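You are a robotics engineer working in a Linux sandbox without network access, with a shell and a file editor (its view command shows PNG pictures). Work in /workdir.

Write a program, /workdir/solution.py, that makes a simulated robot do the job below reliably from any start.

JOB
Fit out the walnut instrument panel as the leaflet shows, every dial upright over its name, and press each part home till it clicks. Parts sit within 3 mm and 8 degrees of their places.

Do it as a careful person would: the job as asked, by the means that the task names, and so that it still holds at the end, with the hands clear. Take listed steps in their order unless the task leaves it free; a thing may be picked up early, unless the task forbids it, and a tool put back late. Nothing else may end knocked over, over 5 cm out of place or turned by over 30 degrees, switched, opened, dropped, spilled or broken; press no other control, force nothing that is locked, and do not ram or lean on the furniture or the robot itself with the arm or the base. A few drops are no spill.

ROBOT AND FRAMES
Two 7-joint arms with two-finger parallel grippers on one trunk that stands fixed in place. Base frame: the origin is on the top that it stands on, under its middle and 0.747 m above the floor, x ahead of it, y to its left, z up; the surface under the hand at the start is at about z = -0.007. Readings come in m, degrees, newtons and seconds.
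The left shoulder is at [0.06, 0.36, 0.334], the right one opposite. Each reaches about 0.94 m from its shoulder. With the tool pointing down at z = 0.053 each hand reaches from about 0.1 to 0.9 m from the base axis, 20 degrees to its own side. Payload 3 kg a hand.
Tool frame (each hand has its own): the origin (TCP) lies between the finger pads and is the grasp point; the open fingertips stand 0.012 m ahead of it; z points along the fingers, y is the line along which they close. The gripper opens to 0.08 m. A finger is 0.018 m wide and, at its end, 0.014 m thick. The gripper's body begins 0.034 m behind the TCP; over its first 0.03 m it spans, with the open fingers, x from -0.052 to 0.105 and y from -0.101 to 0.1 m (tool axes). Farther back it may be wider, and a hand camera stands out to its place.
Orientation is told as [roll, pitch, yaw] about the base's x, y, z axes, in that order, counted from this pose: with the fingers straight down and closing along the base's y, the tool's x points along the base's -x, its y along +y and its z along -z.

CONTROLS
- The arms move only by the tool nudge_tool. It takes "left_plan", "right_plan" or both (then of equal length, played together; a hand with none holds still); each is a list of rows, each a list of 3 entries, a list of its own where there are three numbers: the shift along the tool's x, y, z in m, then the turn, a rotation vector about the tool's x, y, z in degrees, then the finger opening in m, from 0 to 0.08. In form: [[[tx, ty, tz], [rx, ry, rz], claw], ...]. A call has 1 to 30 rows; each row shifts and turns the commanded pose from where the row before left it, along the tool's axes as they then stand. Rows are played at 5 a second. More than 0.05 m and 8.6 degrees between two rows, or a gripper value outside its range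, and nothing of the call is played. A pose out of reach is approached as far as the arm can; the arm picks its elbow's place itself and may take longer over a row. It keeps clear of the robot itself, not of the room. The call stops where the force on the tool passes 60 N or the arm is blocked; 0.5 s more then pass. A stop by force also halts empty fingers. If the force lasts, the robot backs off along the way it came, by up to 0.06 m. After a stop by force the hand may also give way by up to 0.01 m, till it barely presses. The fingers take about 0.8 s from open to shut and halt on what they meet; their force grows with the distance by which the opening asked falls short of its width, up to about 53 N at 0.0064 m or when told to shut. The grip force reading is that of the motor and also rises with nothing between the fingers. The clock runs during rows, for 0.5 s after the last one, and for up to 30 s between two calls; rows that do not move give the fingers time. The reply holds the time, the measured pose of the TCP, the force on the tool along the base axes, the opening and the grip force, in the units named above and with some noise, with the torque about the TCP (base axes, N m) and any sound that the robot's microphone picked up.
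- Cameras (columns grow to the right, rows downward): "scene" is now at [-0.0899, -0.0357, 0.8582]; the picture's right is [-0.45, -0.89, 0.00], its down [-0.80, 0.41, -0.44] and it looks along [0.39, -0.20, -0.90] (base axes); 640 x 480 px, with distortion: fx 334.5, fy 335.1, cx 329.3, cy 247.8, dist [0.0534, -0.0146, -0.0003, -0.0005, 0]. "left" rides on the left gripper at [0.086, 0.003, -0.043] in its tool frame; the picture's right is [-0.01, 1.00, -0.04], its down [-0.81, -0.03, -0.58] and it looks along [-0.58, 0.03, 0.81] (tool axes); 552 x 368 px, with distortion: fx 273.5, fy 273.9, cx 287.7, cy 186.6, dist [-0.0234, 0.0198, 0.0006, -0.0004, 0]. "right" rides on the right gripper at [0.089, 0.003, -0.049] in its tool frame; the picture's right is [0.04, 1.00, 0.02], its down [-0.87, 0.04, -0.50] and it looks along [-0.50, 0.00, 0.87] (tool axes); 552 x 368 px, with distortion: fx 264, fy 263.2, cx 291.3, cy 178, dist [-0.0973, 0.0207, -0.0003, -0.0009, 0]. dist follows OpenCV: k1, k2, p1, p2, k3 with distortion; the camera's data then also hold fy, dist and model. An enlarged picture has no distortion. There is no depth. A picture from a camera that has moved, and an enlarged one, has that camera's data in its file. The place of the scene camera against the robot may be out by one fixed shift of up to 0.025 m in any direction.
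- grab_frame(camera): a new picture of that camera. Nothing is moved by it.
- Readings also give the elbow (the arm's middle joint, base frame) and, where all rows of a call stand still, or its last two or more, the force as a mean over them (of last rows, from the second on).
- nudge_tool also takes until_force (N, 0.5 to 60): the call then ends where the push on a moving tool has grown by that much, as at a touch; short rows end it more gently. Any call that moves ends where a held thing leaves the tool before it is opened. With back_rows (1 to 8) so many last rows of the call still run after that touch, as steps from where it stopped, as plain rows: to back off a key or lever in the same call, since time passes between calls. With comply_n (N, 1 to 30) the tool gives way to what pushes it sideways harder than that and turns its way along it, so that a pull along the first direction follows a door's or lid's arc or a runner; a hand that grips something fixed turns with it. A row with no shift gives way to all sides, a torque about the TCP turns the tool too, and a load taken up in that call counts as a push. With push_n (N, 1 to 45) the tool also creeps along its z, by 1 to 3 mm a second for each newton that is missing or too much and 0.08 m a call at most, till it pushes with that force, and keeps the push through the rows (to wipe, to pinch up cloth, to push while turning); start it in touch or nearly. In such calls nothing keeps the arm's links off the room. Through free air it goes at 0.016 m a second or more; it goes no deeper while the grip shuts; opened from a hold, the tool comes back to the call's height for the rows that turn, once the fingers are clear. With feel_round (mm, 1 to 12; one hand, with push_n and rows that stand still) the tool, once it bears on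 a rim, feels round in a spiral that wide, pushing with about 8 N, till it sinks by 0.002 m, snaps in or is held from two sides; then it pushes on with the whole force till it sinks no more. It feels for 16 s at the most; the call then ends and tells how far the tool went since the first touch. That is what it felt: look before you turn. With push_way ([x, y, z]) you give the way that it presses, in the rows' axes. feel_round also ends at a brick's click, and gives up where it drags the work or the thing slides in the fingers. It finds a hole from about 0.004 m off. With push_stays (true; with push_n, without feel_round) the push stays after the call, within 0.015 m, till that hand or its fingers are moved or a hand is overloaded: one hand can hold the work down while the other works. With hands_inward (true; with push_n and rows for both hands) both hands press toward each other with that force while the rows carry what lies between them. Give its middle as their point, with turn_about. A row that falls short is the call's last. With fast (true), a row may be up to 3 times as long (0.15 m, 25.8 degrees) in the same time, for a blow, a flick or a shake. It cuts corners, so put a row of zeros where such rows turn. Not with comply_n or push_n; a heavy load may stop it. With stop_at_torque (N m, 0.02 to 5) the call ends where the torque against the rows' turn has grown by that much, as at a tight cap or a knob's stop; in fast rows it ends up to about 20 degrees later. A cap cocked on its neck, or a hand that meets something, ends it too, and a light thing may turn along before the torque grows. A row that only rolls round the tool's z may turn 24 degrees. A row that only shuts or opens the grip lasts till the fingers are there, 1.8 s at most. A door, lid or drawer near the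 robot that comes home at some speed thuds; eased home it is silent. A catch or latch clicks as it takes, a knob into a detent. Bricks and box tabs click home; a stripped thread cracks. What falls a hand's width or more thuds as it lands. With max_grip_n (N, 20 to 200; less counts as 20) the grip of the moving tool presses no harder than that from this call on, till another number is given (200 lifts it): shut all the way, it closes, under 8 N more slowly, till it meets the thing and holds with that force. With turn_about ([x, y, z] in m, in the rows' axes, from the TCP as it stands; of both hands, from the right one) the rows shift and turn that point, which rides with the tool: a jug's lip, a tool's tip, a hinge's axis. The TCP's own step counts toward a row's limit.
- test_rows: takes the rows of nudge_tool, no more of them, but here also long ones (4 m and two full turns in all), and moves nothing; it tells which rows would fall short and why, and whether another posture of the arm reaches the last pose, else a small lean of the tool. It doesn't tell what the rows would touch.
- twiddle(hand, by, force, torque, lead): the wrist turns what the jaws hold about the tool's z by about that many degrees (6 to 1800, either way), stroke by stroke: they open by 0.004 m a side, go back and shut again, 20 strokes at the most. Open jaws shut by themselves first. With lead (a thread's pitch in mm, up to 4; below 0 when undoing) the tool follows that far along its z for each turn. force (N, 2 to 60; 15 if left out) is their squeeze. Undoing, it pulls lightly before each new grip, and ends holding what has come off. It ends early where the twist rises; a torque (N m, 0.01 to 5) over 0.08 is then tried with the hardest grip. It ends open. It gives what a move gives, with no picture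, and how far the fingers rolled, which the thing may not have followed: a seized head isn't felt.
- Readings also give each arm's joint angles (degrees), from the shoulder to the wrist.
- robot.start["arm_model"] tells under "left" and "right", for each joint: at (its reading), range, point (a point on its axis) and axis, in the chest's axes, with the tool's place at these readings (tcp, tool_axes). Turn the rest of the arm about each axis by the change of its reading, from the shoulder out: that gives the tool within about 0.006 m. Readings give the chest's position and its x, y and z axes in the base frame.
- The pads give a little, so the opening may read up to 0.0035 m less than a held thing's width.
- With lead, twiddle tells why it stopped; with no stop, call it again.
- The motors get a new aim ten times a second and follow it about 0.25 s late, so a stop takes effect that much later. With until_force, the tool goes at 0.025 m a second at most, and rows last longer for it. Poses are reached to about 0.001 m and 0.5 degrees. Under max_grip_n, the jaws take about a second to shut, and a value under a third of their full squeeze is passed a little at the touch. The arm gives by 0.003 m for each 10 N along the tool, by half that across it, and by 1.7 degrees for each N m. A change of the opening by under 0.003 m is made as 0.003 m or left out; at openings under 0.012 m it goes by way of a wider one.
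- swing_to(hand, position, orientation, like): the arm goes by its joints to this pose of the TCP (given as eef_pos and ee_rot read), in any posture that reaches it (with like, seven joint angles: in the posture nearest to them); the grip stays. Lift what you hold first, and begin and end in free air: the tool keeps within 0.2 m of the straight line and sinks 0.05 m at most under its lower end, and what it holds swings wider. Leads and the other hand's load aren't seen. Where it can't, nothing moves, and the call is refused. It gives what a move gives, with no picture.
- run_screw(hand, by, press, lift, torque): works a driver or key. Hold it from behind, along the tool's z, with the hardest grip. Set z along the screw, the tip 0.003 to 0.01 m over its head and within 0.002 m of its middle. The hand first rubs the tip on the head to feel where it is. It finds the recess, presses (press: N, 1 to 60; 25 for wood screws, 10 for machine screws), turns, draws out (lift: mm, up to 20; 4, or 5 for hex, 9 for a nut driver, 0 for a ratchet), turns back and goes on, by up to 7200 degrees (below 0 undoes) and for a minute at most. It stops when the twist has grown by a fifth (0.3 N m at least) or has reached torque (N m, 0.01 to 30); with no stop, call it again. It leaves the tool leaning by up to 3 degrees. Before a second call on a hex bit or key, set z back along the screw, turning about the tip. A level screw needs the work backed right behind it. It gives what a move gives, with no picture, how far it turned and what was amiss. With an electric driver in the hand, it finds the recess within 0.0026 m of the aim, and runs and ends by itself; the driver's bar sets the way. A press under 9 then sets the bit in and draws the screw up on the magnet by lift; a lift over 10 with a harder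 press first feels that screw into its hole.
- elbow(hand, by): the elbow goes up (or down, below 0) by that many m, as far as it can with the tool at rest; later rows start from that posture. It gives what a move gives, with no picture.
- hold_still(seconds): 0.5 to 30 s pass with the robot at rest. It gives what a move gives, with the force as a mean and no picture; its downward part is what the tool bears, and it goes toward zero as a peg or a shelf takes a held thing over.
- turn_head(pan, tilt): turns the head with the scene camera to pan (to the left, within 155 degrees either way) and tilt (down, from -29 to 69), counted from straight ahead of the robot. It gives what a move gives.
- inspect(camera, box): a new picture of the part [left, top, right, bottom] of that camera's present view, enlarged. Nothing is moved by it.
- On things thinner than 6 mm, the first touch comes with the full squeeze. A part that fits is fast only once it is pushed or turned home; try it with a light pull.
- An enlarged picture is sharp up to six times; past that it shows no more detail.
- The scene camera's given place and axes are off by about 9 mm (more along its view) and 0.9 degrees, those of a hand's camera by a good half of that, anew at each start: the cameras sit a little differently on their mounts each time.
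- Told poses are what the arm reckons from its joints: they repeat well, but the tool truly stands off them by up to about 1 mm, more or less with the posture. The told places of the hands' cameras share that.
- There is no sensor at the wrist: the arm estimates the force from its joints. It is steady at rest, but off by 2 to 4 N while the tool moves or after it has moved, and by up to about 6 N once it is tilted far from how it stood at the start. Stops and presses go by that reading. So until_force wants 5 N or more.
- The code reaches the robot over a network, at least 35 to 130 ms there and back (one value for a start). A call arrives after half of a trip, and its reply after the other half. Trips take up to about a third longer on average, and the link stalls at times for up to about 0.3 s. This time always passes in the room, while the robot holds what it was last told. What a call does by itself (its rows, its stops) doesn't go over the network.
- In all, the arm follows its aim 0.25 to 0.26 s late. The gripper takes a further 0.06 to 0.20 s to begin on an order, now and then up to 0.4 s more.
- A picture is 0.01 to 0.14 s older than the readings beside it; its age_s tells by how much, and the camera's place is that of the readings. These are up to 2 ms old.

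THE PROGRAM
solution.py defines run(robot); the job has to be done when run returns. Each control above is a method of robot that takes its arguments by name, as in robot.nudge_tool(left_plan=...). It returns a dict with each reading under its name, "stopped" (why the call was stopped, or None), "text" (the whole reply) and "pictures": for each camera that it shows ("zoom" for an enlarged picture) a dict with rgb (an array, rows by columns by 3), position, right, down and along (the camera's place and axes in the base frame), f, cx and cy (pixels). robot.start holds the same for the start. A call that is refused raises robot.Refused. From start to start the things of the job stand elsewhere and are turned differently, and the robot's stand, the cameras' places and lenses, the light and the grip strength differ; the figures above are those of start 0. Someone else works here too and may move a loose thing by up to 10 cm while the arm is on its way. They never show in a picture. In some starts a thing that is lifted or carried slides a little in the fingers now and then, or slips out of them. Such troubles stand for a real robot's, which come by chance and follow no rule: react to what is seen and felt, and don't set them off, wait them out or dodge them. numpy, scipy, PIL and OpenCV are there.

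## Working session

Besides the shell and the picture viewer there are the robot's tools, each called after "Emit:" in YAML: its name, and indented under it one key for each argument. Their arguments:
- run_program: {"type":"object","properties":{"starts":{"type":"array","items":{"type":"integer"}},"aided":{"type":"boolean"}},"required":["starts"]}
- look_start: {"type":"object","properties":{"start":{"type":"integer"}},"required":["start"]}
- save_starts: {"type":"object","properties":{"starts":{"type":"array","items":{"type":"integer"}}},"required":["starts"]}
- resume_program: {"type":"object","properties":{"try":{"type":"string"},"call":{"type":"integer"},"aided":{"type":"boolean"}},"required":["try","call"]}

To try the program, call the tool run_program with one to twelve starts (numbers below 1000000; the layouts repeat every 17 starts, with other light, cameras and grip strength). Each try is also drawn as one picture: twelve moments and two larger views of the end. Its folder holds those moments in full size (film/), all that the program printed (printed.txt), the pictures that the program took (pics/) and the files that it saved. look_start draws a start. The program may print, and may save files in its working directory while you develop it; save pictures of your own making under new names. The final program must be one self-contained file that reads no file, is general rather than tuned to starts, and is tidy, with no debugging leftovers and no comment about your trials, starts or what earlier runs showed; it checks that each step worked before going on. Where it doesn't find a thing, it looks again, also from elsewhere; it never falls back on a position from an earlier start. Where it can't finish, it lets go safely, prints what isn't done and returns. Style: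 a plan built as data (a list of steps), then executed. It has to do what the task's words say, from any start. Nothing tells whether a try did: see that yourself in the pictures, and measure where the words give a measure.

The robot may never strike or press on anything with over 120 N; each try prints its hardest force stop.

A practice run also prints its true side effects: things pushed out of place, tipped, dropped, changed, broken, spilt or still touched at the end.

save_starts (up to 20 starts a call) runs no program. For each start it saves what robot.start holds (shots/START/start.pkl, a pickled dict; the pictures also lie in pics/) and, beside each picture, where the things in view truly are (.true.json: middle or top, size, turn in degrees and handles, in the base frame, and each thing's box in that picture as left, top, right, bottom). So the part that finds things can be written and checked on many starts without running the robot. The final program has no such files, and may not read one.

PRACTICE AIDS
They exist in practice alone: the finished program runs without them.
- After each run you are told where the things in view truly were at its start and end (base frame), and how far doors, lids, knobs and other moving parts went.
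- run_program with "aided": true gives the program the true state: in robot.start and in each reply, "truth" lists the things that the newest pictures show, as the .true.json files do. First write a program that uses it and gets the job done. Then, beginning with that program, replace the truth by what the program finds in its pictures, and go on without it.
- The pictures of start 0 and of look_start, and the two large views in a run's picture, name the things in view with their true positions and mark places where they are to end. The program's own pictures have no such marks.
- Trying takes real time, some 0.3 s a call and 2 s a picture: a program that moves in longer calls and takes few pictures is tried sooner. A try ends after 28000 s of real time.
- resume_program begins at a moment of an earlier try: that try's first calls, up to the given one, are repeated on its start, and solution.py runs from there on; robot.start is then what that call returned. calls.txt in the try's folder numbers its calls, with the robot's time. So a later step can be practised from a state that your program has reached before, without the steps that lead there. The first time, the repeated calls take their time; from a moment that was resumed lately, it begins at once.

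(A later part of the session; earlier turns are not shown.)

View /workdir/v/a.png

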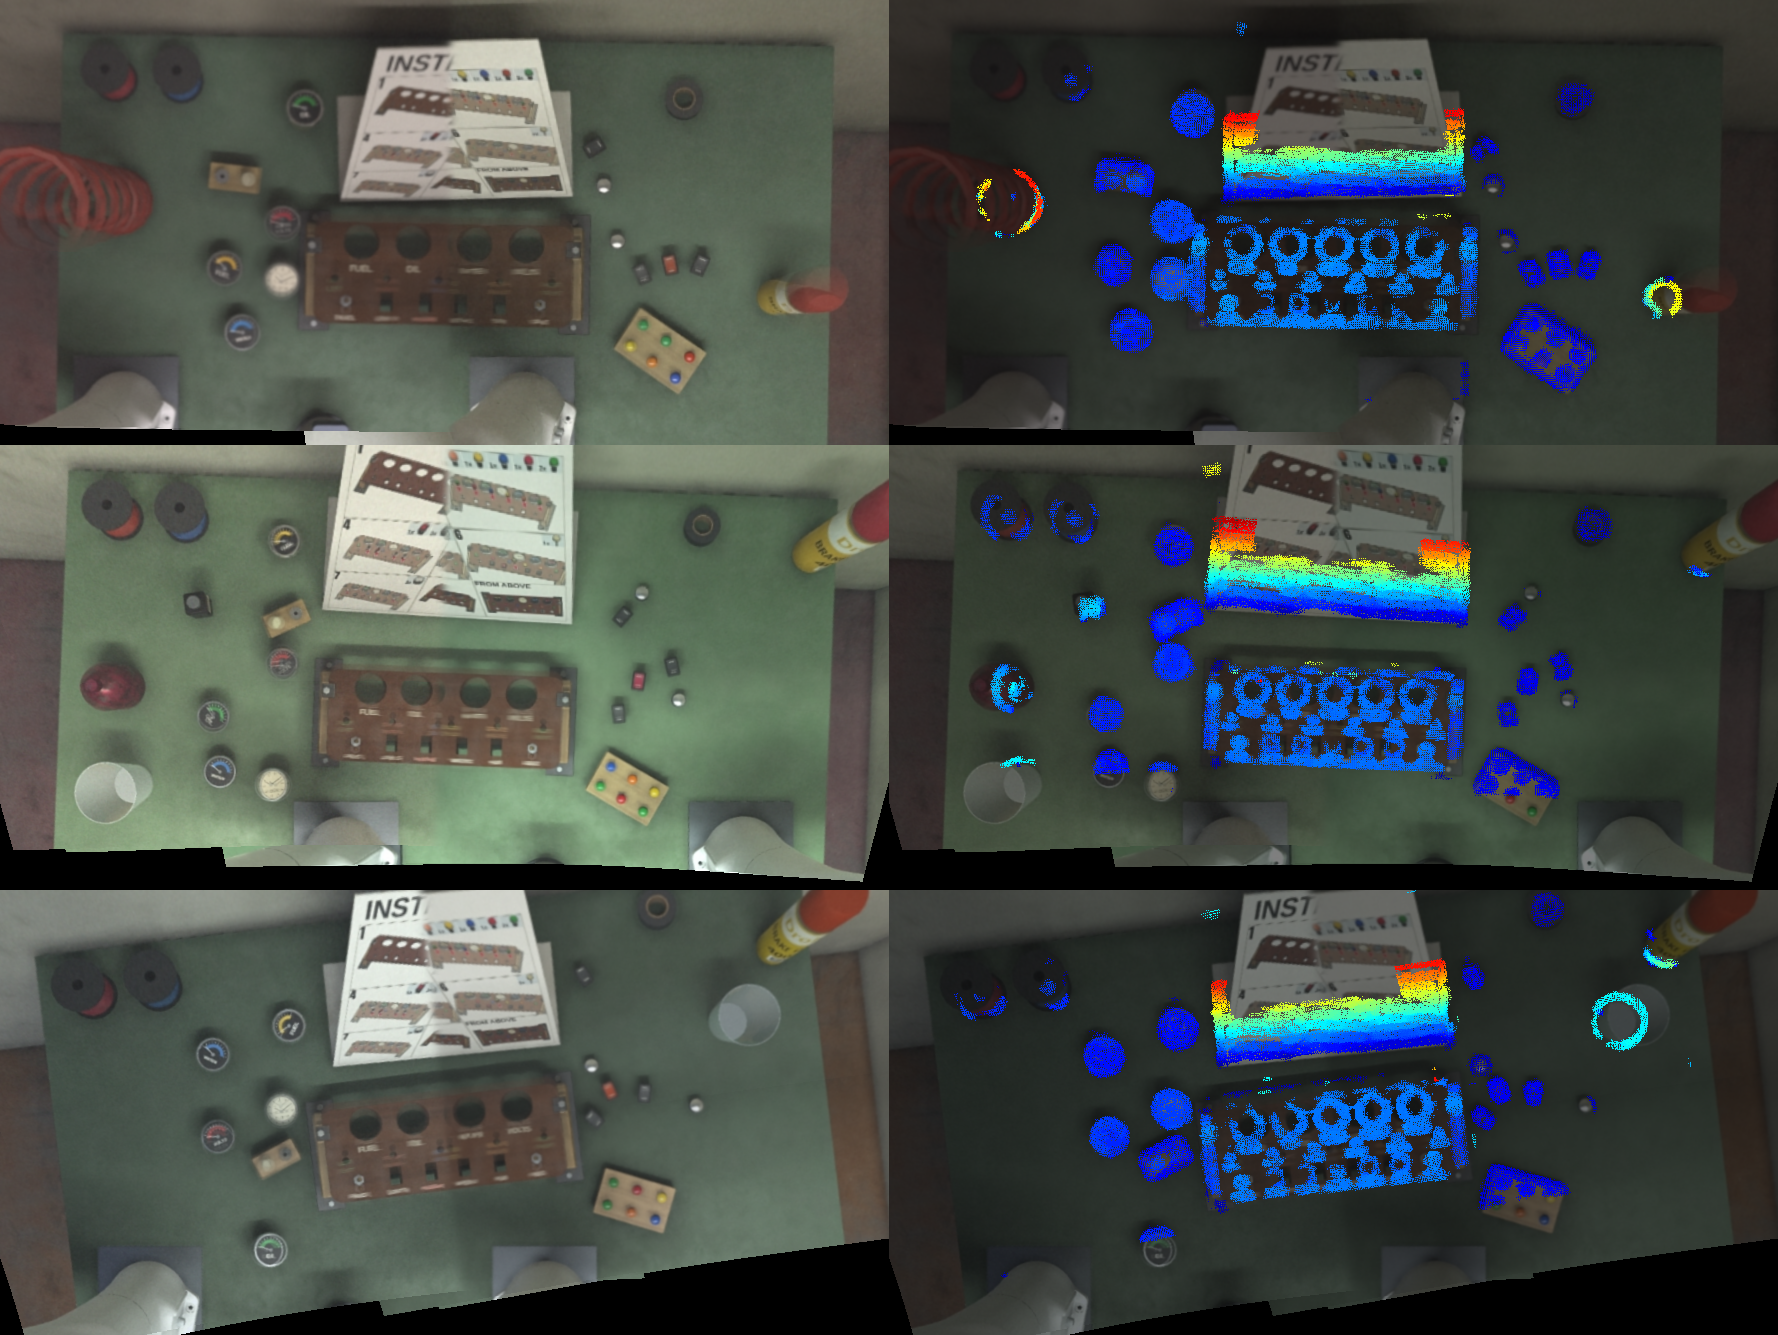

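```bash
cd /workdir && ls dev dev/src runs | head -100 && wc -l dev/src/*.py
```

```text
dev:
base.py
build.sh
lib.py
mont.py
src
t1.py
t2.py
t3.py
t4.py
t5.py
t6.py
t7.py
x1.py
x2.py

dev/src:
00_head.py
10_view.py
15_limb.py
20_arms.py
30_panel.py
35_stereo.py
40_room.py
70_job.py

runs:
002_start2
003_start2
004_start2
007_start0
007_start11
007_start16
007_start7
008_start0
009_start2
010_start2
011_start0
011_start9
012_start1
012_start2
012_start3
012_start4
012_start5
012_start6
012_start7
012_start8
013_start10
013_start11
013_start12
013_start13
013_start14
013_start15
013_start16
   53 dev/src/00_head.py
  154 dev/src/10_view.py
   72 dev/src/15_limb.py
  101 dev/src/20_arms.py
  111 dev/src/30_panel.py
   58 dev/src/35_stereo.py
   61 dev/src/40_room.py
   61 dev/src/70_job.py
  671 total
```

```bash
cd /workdir && cat dev/src/00_head.py dev/src/10_view.py dev/src/15_limb.py dev/src/20_arms.py
```

```text
"""Fits out the walnut instrument panel in the order of the leaflet."""

import itertools
from dataclasses import dataclass, field

import cv2
import numpy as np
from scipy import ndimage
from scipy.optimize import least_squares, linear_sum_assignment
from scipy.spatial import cKDTree
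from scipy.spatial.transform import Rotation, Slerp

MM = 0.001
UP = np.array([0.0, 0.0, 1.0])
HANDS = ("left", "right")
SIDE = {"left": 1, "right": -1}
FINGERS_DOWN = np.diag([-1.0, 1.0, -1.0])


class Trouble(Exception):
    """Something did not go as it should; the message says what."""


def turn_z(degrees):
    c, s = np.cos(np.radians(degrees)), np.sin(np.radians(degrees))
    return np.array([[c, -s, 0], [s, c, 0], [0, 0, 1]])


def turn_about(vector):
    return Rotation.from_rotvec(vector).as_matrix()


def tool_axes(yaw=0.0, pitch=0.0, roll=0.0):
    return Rotation.from_euler("xyz", [roll, pitch, yaw], degrees=True).as_matrix() @ FINGERS_DOWN


def tool_angles(axes):
    """Yaw, pitch and roll."""
    return Rotation.from_matrix(axes @ FINGERS_DOWN).as_euler("xyz", degrees=True)[::-1]


def raised(pose, height):
    return pose[0] + height * UP, pose[1]


def wrap(degrees, period=360.0):
    return (degrees + period / 2) % period - period / 2


def unit(vectors):
    return vectors / np.maximum(np.linalg.norm(vectors, axis=-1, keepdims=True), 1e-12)


# ---------------------------------------------------------------- pictures

def look_up(image, pixels):
    """Bilinear samples of an image at an array of (column, row) places."""
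    flat = np.clip(pixels.reshape(-1, 2), -1e4, 1e4).astype(np.float32)
    padded = np.vstack([flat, np.zeros((512 - len(flat) % 512, 2), np.float32)]).reshape(-1, 512, 2)
    values = cv2.remap(image, padded, None, cv2.INTER_LINEAR, borderMode=cv2.BORDER_REPLICATE)
    return values.reshape(-1, *image.shape[2:])[:len(flat)].reshape(pixels.shape[:-1] + image.shape[2:])


class Lens:
    """A hand camera at one pose. `mount` is the measured error of its told place (shift, turn)."""

    def __init__(self, picture, mount):
        self.told_position = np.array(picture["position"], float)
        told = np.column_stack([picture["right"], picture["down"], picture["along"]])
        self.told_axes = Rotation.from_matrix(told).as_matrix()
        self.focal = np.array([picture["f"], picture.get("fy", picture["f"])])
        self.middle = np.array([picture["cx"], picture["cy"]])
        self.distortion = np.array(picture.get("dist", np.zeros(5)), float)
        self.size = np.array(picture["rgb"].shape[1::-1])
        self.correct(mount)

    def correct(self, mount):
        self.position = self.told_position + self.told_axes @ mount[:3]
        self.axes = self.told_axes @ turn_about(mount[3:])

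    def distort(self, plain):
        k1, k2, p1, p2, k3 = self.distortion
        x, y = plain[..., 0], plain[..., 1]
        r2 = np.minimum(x * x + y * y, 2.5)
        gain = 1 + r2 * (k1 + r2 * (k2 + r2 * k3))
        return np.stack([x * gain + 2 * p1 * x * y + p2 * (r2 + 2 * x * x),
                         y * gain + 2 * p2 * x * y + p1 * (r2 + 2 * y * y)], -1)

    def project(self, points):
        local = (points - self.position) @ self.axes
        plain = local[..., :2] / np.maximum(local[..., 2:], 1e-4)
        return (self.distort(plain) if self.distortion.any() else plain) * self.focal + self.middle

    def rays(self, pixels):
        """Directions through pixels, scaled to one metre along the camera's axis."""
        seen = (pixels - self.middle) / self.focal
        plain = seen
        for _ in range(12 if self.distortion.any() else 0):
            plain = plain + seen - self.distort(plain)
        return np.concatenate([plain, np.ones_like(plain[..., :1])], -1) @ self.axes.T

    def on_level(self, pixels, height):
        rays = self.rays(pixels)
        return self.position + rays * (height - self.position[2]) / rays[..., 2:]

    def pixel_size(self, point):
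        return float((point - self.position) @ self.axes[:, 2] / self.focal[0])


class View(Lens):
    """A picture together with its camera and the state of the hand that took it."""

    def __init__(self, picture, mount, hand, tool, opening):
        super().__init__(picture, mount)
        self.rgb, self.hand, self.tool, self.opening = picture["rgb"], hand, tool, opening

    def past_fingers(self, directions):
        position, axes = self.tool
        eye, rays = (self.position - position) @ axes, directions @ axes
        crossing = eye + rays * (eye[0] - 0.01) / np.maximum(-rays[..., :1], 1e-6)
        return (crossing[..., 2] > 0.017) | (np.abs(crossing[..., 1]) < 0.38 * self.opening - 0.003)

    def frames(self, points, margin=3):
        pixels = self.project(points)
        return ((pixels > margin) & (pixels < self.size - 1 - margin)).all(-1)

    def shows(self, points, margin=3):
        return self.frames(points, margin) & self.past_fingers(points - self.position)

    def smooth(self, blur):
        return cv2.GaussianBlur(self.rgb.astype(np.float32), (0, 0), blur)

    def colours(self, points, blur=0.5):
        return look_up(self.smooth(blur), self.project(points))


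def circle(radius, height=0.0, count=48):
    """An outline: rows of a point and the direction of the line there."""
    angle = np.linspace(0, 2 * np.pi, count, endpoint=False)
    c, s, zero = np.cos(angle), np.sin(angle), np.zeros(count)
    return np.column_stack([radius * c, radius * s, zero + height, -s, c, zero])


def rectangle(width, length, height=0.0, count=12):
    along = np.linspace(-0.38, 0.38, count)
    rows = [[t * width, side * length, height, 1, 0, 0] for side in (-0.5, 0.5) for t in along]
    rows += [[side * width, t * length, height, 0, 1, 0] for side in (-0.5, 0.5) for t in along]
    return np.array(rows)


def placed(outline, origin, axes, scale):
    """An outline given in nominal millimetres, set into the room."""
    return np.hstack([origin + outline[:, :3] @ axes.T * scale * MM, outline[:, 3:] @ axes.T])


class Edges:
    """Finds outlines in a view by the steps of colour along them."""

    def __init__(self, view, blur=1.0):
        self.view = view
        self.image = view.smooth(blur)

    def drawn(self, outline):
        """The pixels of an outline and their normals."""
        pixels = self.view.project(outline[:, :3])
        along = unit(self.view.project(outline[:, :3] + 1e-4 * outline[:, 3:]) - pixels)
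        return pixels, np.column_stack([along[:, 1], -along[:, 0]])

    def strength(self, pixels, normals):
        step = look_up(self.image, pixels + normals) - look_up(self.image, pixels - normals)
        return np.linalg.norm(step, axis=-1)

    def slide(self, outline, reach):
        """The shift in pixels that lays the outline best on edges, and how well it lies (0 to 1)."""
        pixels, normals = self.drawn(outline)
        steps = np.arange(-np.ceil(reach), np.ceil(reach) + 1)
        shifts = np.stack(np.meshgrid(steps, steps), -1).reshape(-1, 1, 2)
        power = self.strength(pixels + shifts, normals) ** 2
        scores = (power / (power + 12.0 ** 2)).mean(1)
        return shifts[scores.argmax(), 0], float(scores.max())

    def nearest(self, pixels, normals, reach):
        """Per point: how far along its normal the nearest clear edge lies, and a weight for it."""
        steps = np.arange(-reach, reach + 0.01, 0.5)
        profile = self.strength(pixels[:, None] + steps[:, None] * normals[:, None], normals[:, None])
        left, mid, right = profile[:, :-4], profile[:, 2:-2], profile[:, 4:]
        peaks = (mid >= profile[:, 1:-3]) & (mid > profile[:, 3:-1]) & (2 * mid > left + right)
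        merit = peaks * mid ** 2 / (mid ** 2 + 12.0 ** 2) * np.exp(-(steps[2:-2] / reach) ** 2)
        at = np.arange(len(pixels)), merit.argmax(1)
        bend = np.maximum(2 * mid[at] - left[at] - right[at], 1e-6)
        return steps[2:-2][at[1]] + np.clip((right[at] - left[at]) / (2 * bend), -0.5, 0.5), merit[at]

    def centre(self, outline, middle, reach):
        """The pixel at which the middle of a closed outline is seen, and the share of it found."""
        shift, _ = self.slide(outline, reach)
        pixels, normals = self.drawn(outline)
        normals = normals * np.sign(((pixels - pixels.mean(0)) * normals).sum(1))[:, None]
        offsets, weights = self.nearest(pixels + shift, normals, 3.5)
        design = np.column_stack([normals, np.ones(len(normals))])
        fit = np.zeros(3)
        for spread in (1.5, 0.8, 0.5, 0.5):
            trust = np.sqrt(weights) / (1 + ((offsets - design @ fit) / spread) ** 2)
            fit = np.linalg.lstsq(design * trust[:, None], offsets * trust, rcond=1e-2)[0]
        share = np.mean((weights > 0.2) & (np.abs(offsets - design @ fit) < 0.8))
        return self.view.project(middle) + shift + fit[:2], float(share)


# ---------------------------------------------------------------- kinematics

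class Limb:
    """One arm's geometry: the posture with the elbow up in which it reaches a pose of the tool."""

    def __init__(self, model, chest):
        points = np.array(model["point"]) + chest
        self.joint_axes = unit(np.array(model["axis"]))
        self.at, self.limits = np.array(model["at"]), np.array(model["range"])
        self.shoulder = points[0]
        self.upper, self.fore = np.linalg.norm(points[3] - points[0]), np.linalg.norm(points[4] - points[3])
        self.upper_skew = np.arccos(abs(self.joint_axes[2] @ unit(points[3] - points[0])))
        self.fore_skew = np.arccos(abs(self.joint_axes[4] @ unit(points[4] - points[3])))
        tool = np.array(model["tool_axes"])
        wrist = (points[4] - chest - model["tcp"]) @ tool
        self.length, self.offset = -wrist[2], np.hypot(*wrist[:2])
        self.tool_x = tool[:, 0]
        lines = self.lines(points[3], points[4], unit(tool[:, :2] @ wrist[:2]), tool[:, 2])
        self.signs = np.sign(np.sum(lines * self.joint_axes[1:], -1))[:, None]

    def lines(self, elbow, wrist, outward, along):
        """The directions of joints two to seven in a posture."""
        upper, fore = unit(elbow - self.shoulder), unit(elbow - wrist)
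        hinge = unit(np.cross(upper, wrist - elbow))
        upper = upper * np.cos(self.upper_skew) - np.cross(hinge, upper) * np.sin(self.upper_skew)
        fore = fore * np.cos(self.fore_skew) + np.cross(hinge, fore) * np.sin(self.fore_skew)
        second = unit(np.cross(UP, upper) + 1e-3 * hinge)
        return np.array([second * np.sign(second @ hinge), upper, hinge, fore, np.cross(along, outward), along])

    def joints_for(self, lines, tool_x):
        wanted = np.vstack([lines * self.signs, tool_x])
        known = np.vstack([self.joint_axes, self.tool_x])
        turns = []
        for index in range(7):
            axis, now, then = known[index], known[index + 1], wanted[index]
            turns.append(np.arctan2(np.cross(now, then) @ axis, now @ then))
            known = known @ turn_about(axis * turns[-1]).T
        middle = self.limits.mean(1)
        return middle + wrap(self.at + np.degrees(turns) - middle)

    def flange(self, pose):
        return pose[0] - self.length * pose[1][:, 2]

    def posture(self, pose):
        """The elbow, the wrist and the joint angles, or None where the pose is out of easy reach."""
        axes = pose[1]
        swivel = np.radians(np.arange(0, 360, 2.0))[:, None]
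        outward = np.cos(swivel) * axes[:, 0] + np.sin(swivel) * axes[:, 1]
        wrist = self.flange(pose) + self.offset * outward
        span = np.linalg.norm(self.shoulder - wrist, axis=1, keepdims=True)
        back = (self.shoulder - wrist) / span
        corner = np.arccos(np.clip((span ** 2 + self.fore ** 2 - self.upper ** 2) / (2 * span * self.fore), -1, 1))
        flat, steep = np.sum(back * outward, 1, keepdims=True), -back @ axes[:, 2:]
        cosine = np.cos(corner + self.fore_skew) / np.hypot(flat, steep)
        rise = np.arctan2(steep, flat) + np.arccos(np.clip(cosine, -1, 1))
        fore = np.cos(rise) * outward - np.sin(rise) * axes[:, 2]
        aside = unit(fore - back * np.sum(fore * back, 1, keepdims=True))
        elbow = wrist + self.fore * (np.cos(corner) * back + np.sin(corner) * aside)
        upright = np.sum(aside * unit(UP - back * back[:, 2:]), 1)
        usable = (np.abs(cosine) < 1) & (span > 0.226) & (span < self.upper + self.fore - 0.012) & (flat > 0)
        merit = np.where(usable[:, 0], upright, -1)
        best = merit.argmax()
        if merit[best] < 0.85:
            return None
        lines = self.lines(elbow[best], wrist[best], outward[best], axes[:, 2])
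        return elbow[best], wrist[best], self.joints_for(lines, axes[:, 0])

    def slack(self, joints):
        """How far each joint is from its nearer stop, in degrees."""
        return np.minimum(joints - self.limits[:, 0], self.limits[:, 1] - joints)


# ---------------------------------------------------------------- arms

OPEN = 0.08
SIGHT = np.array([-0.375, 0.0, 0.927])      # tool axes: the middle of what a hand camera sees past the fingers


class Arms:
    """Moves the hands along straight lines and takes their pictures."""

    def __init__(self, robot):
        self.robot = robot
        self.reading = robot.start
        self.aim = {hand: self.pose(hand) for hand in HANDS}
        self.opening = dict.fromkeys(HANDS, OPEN)
        self.mount = {hand: np.zeros(6) for hand in HANDS}
        chest = np.array(robot.start["chest position"])
        self.limb = {hand: Limb(robot.start["arm_model"][hand], chest) for hand in HANDS}
        self.eye = {}
        for hand in HANDS:
            position, axes = self.pose(hand)
            self.eye[hand] = (robot.start["pictures"][hand]["position"] - position) @ axes

    def pose(self, hand):
        roll, pitch, yaw = self.reading[f"{hand}_ee_rot"]
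        return np.array(self.reading[f"{hand}_eef_pos"]), tool_axes(yaw, pitch, roll)

    def joints(self, hand):
        return np.array(self.reading[f"{hand}_joint angles"])

    def width(self, hand):
        return self.reading[f"{hand}_grip_width"]

    def force(self, hand):
        return np.array(self.reading[f"{hand}_contact_force"])

    def heard(self, word):
        return word in self.reading["text"]

    def rows(self, hand, legs, step):
        """Rows that lead along the legs (a pose or a list of poses each), easing in and out of each."""
        rows = []
        position, axes = self.aim[hand]
        for leg in legs:
            points, frames = map(np.array, zip((position, axes), *(leg if isinstance(leg, list) else [leg])))
            turns = Rotation.from_matrix(frames)
            lengths = np.maximum(np.linalg.norm(np.diff(points, axis=0), axis=1) / step,
                                 np.degrees((turns[:-1].inv() * turns[1:]).magnitude()) / 8.0)
            marks = np.r_[0, np.cumsum(lengths + 1e-6)]
            shares = np.ones(1) if marks[-1] < 0.6 else np.r_[0.5, np.ones(int(marks[-1])), 0.5]
            for mark in np.minimum(np.cumsum(shares) / shares.sum(), 1) * marks[-1]:
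                point = np.array([np.interp(mark, marks, column) for column in points.T])
                frame = Slerp(marks, turns)(mark).as_matrix()
                turn = Rotation.from_matrix(axes.T @ frame).as_rotvec(degrees=True)
                rows.append([((point - position) @ axes).tolist(), turn.tolist(), self.opening[hand]])
                position, axes = point, frame
        return rows

    def rest(self, hand, count):
        return [[[0.0] * 3, [0.0] * 3, self.opening[hand]]] * count

    def play(self, hand, rows, goal=None, **options):
        """Plays rows and keeps track of the commanded pose; tells whether they ran through."""
        for first in range(0, len(rows), 30):
            self.reading = self.robot.nudge_tool(**{f"{hand}_plan": rows[first:first + 30]}, **options)
            if self.reading["stopped"] or self.heard("out of reach"):
                self.aim[hand] = self.pose(hand)
                return False
        position, axes = self.aim[hand] = self.pose(hand)
        if goal is not None and np.linalg.norm(position - goal[0]) < 3 * MM:
            turn = Rotation.from_matrix(axes.T @ goal[1]).as_rotvec()
            self.aim[hand] = (position + goal[0]) / 2, axes @ turn_about(turn / 2)
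        return True

    def move(self, hand, *legs, step=0.045, settle=0, **options):
        goal = legs[-1][-1] if isinstance(legs[-1], list) else legs[-1]
        return self.play(hand, self.rows(hand, legs, step) + self.rest(hand, settle), goal, **options)

    def sighting(self, hand, target, distance, axes):
        """The pose from which the hand's camera sees the target at this distance."""
        return target - axes @ (self.eye[hand] + distance * SIGHT), axes

    def picture(self, hand):
        return self.noted(hand, self.robot.grab_frame(camera=hand)["pictures"][hand])

    def enlarged(self, hand, points):
        """An enlarged picture that holds these points."""
        start = self.robot.start
        lens = Lens(start["pictures"][hand], self.mount[hand])
        roll, pitch, yaw = start[f"{hand}_ee_rot"]
        position, axes = self.pose(hand)
        pixels = lens.project((points - position) @ axes @ tool_axes(yaw, pitch, roll).T + start[f"{hand}_eef_pos"])
        pixels = np.clip(pixels, 0, lens.size)
        half = np.maximum(np.ptp(pixels, axis=0), lens.size / 6) / 2
        middle = np.clip((pixels.min(0) + pixels.max(0)) / 2, half, lens.size - half)
        box = [int(round(edge)) for edge in (*(middle - half), *(middle + half))]
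        return self.noted(hand, self.robot.inspect(camera=hand, box=box)["pictures"]["zoom"])

    def noted(self, hand, picture):
        return View(picture, self.mount[hand], hand, self.pose(hand), self.width(hand))
```

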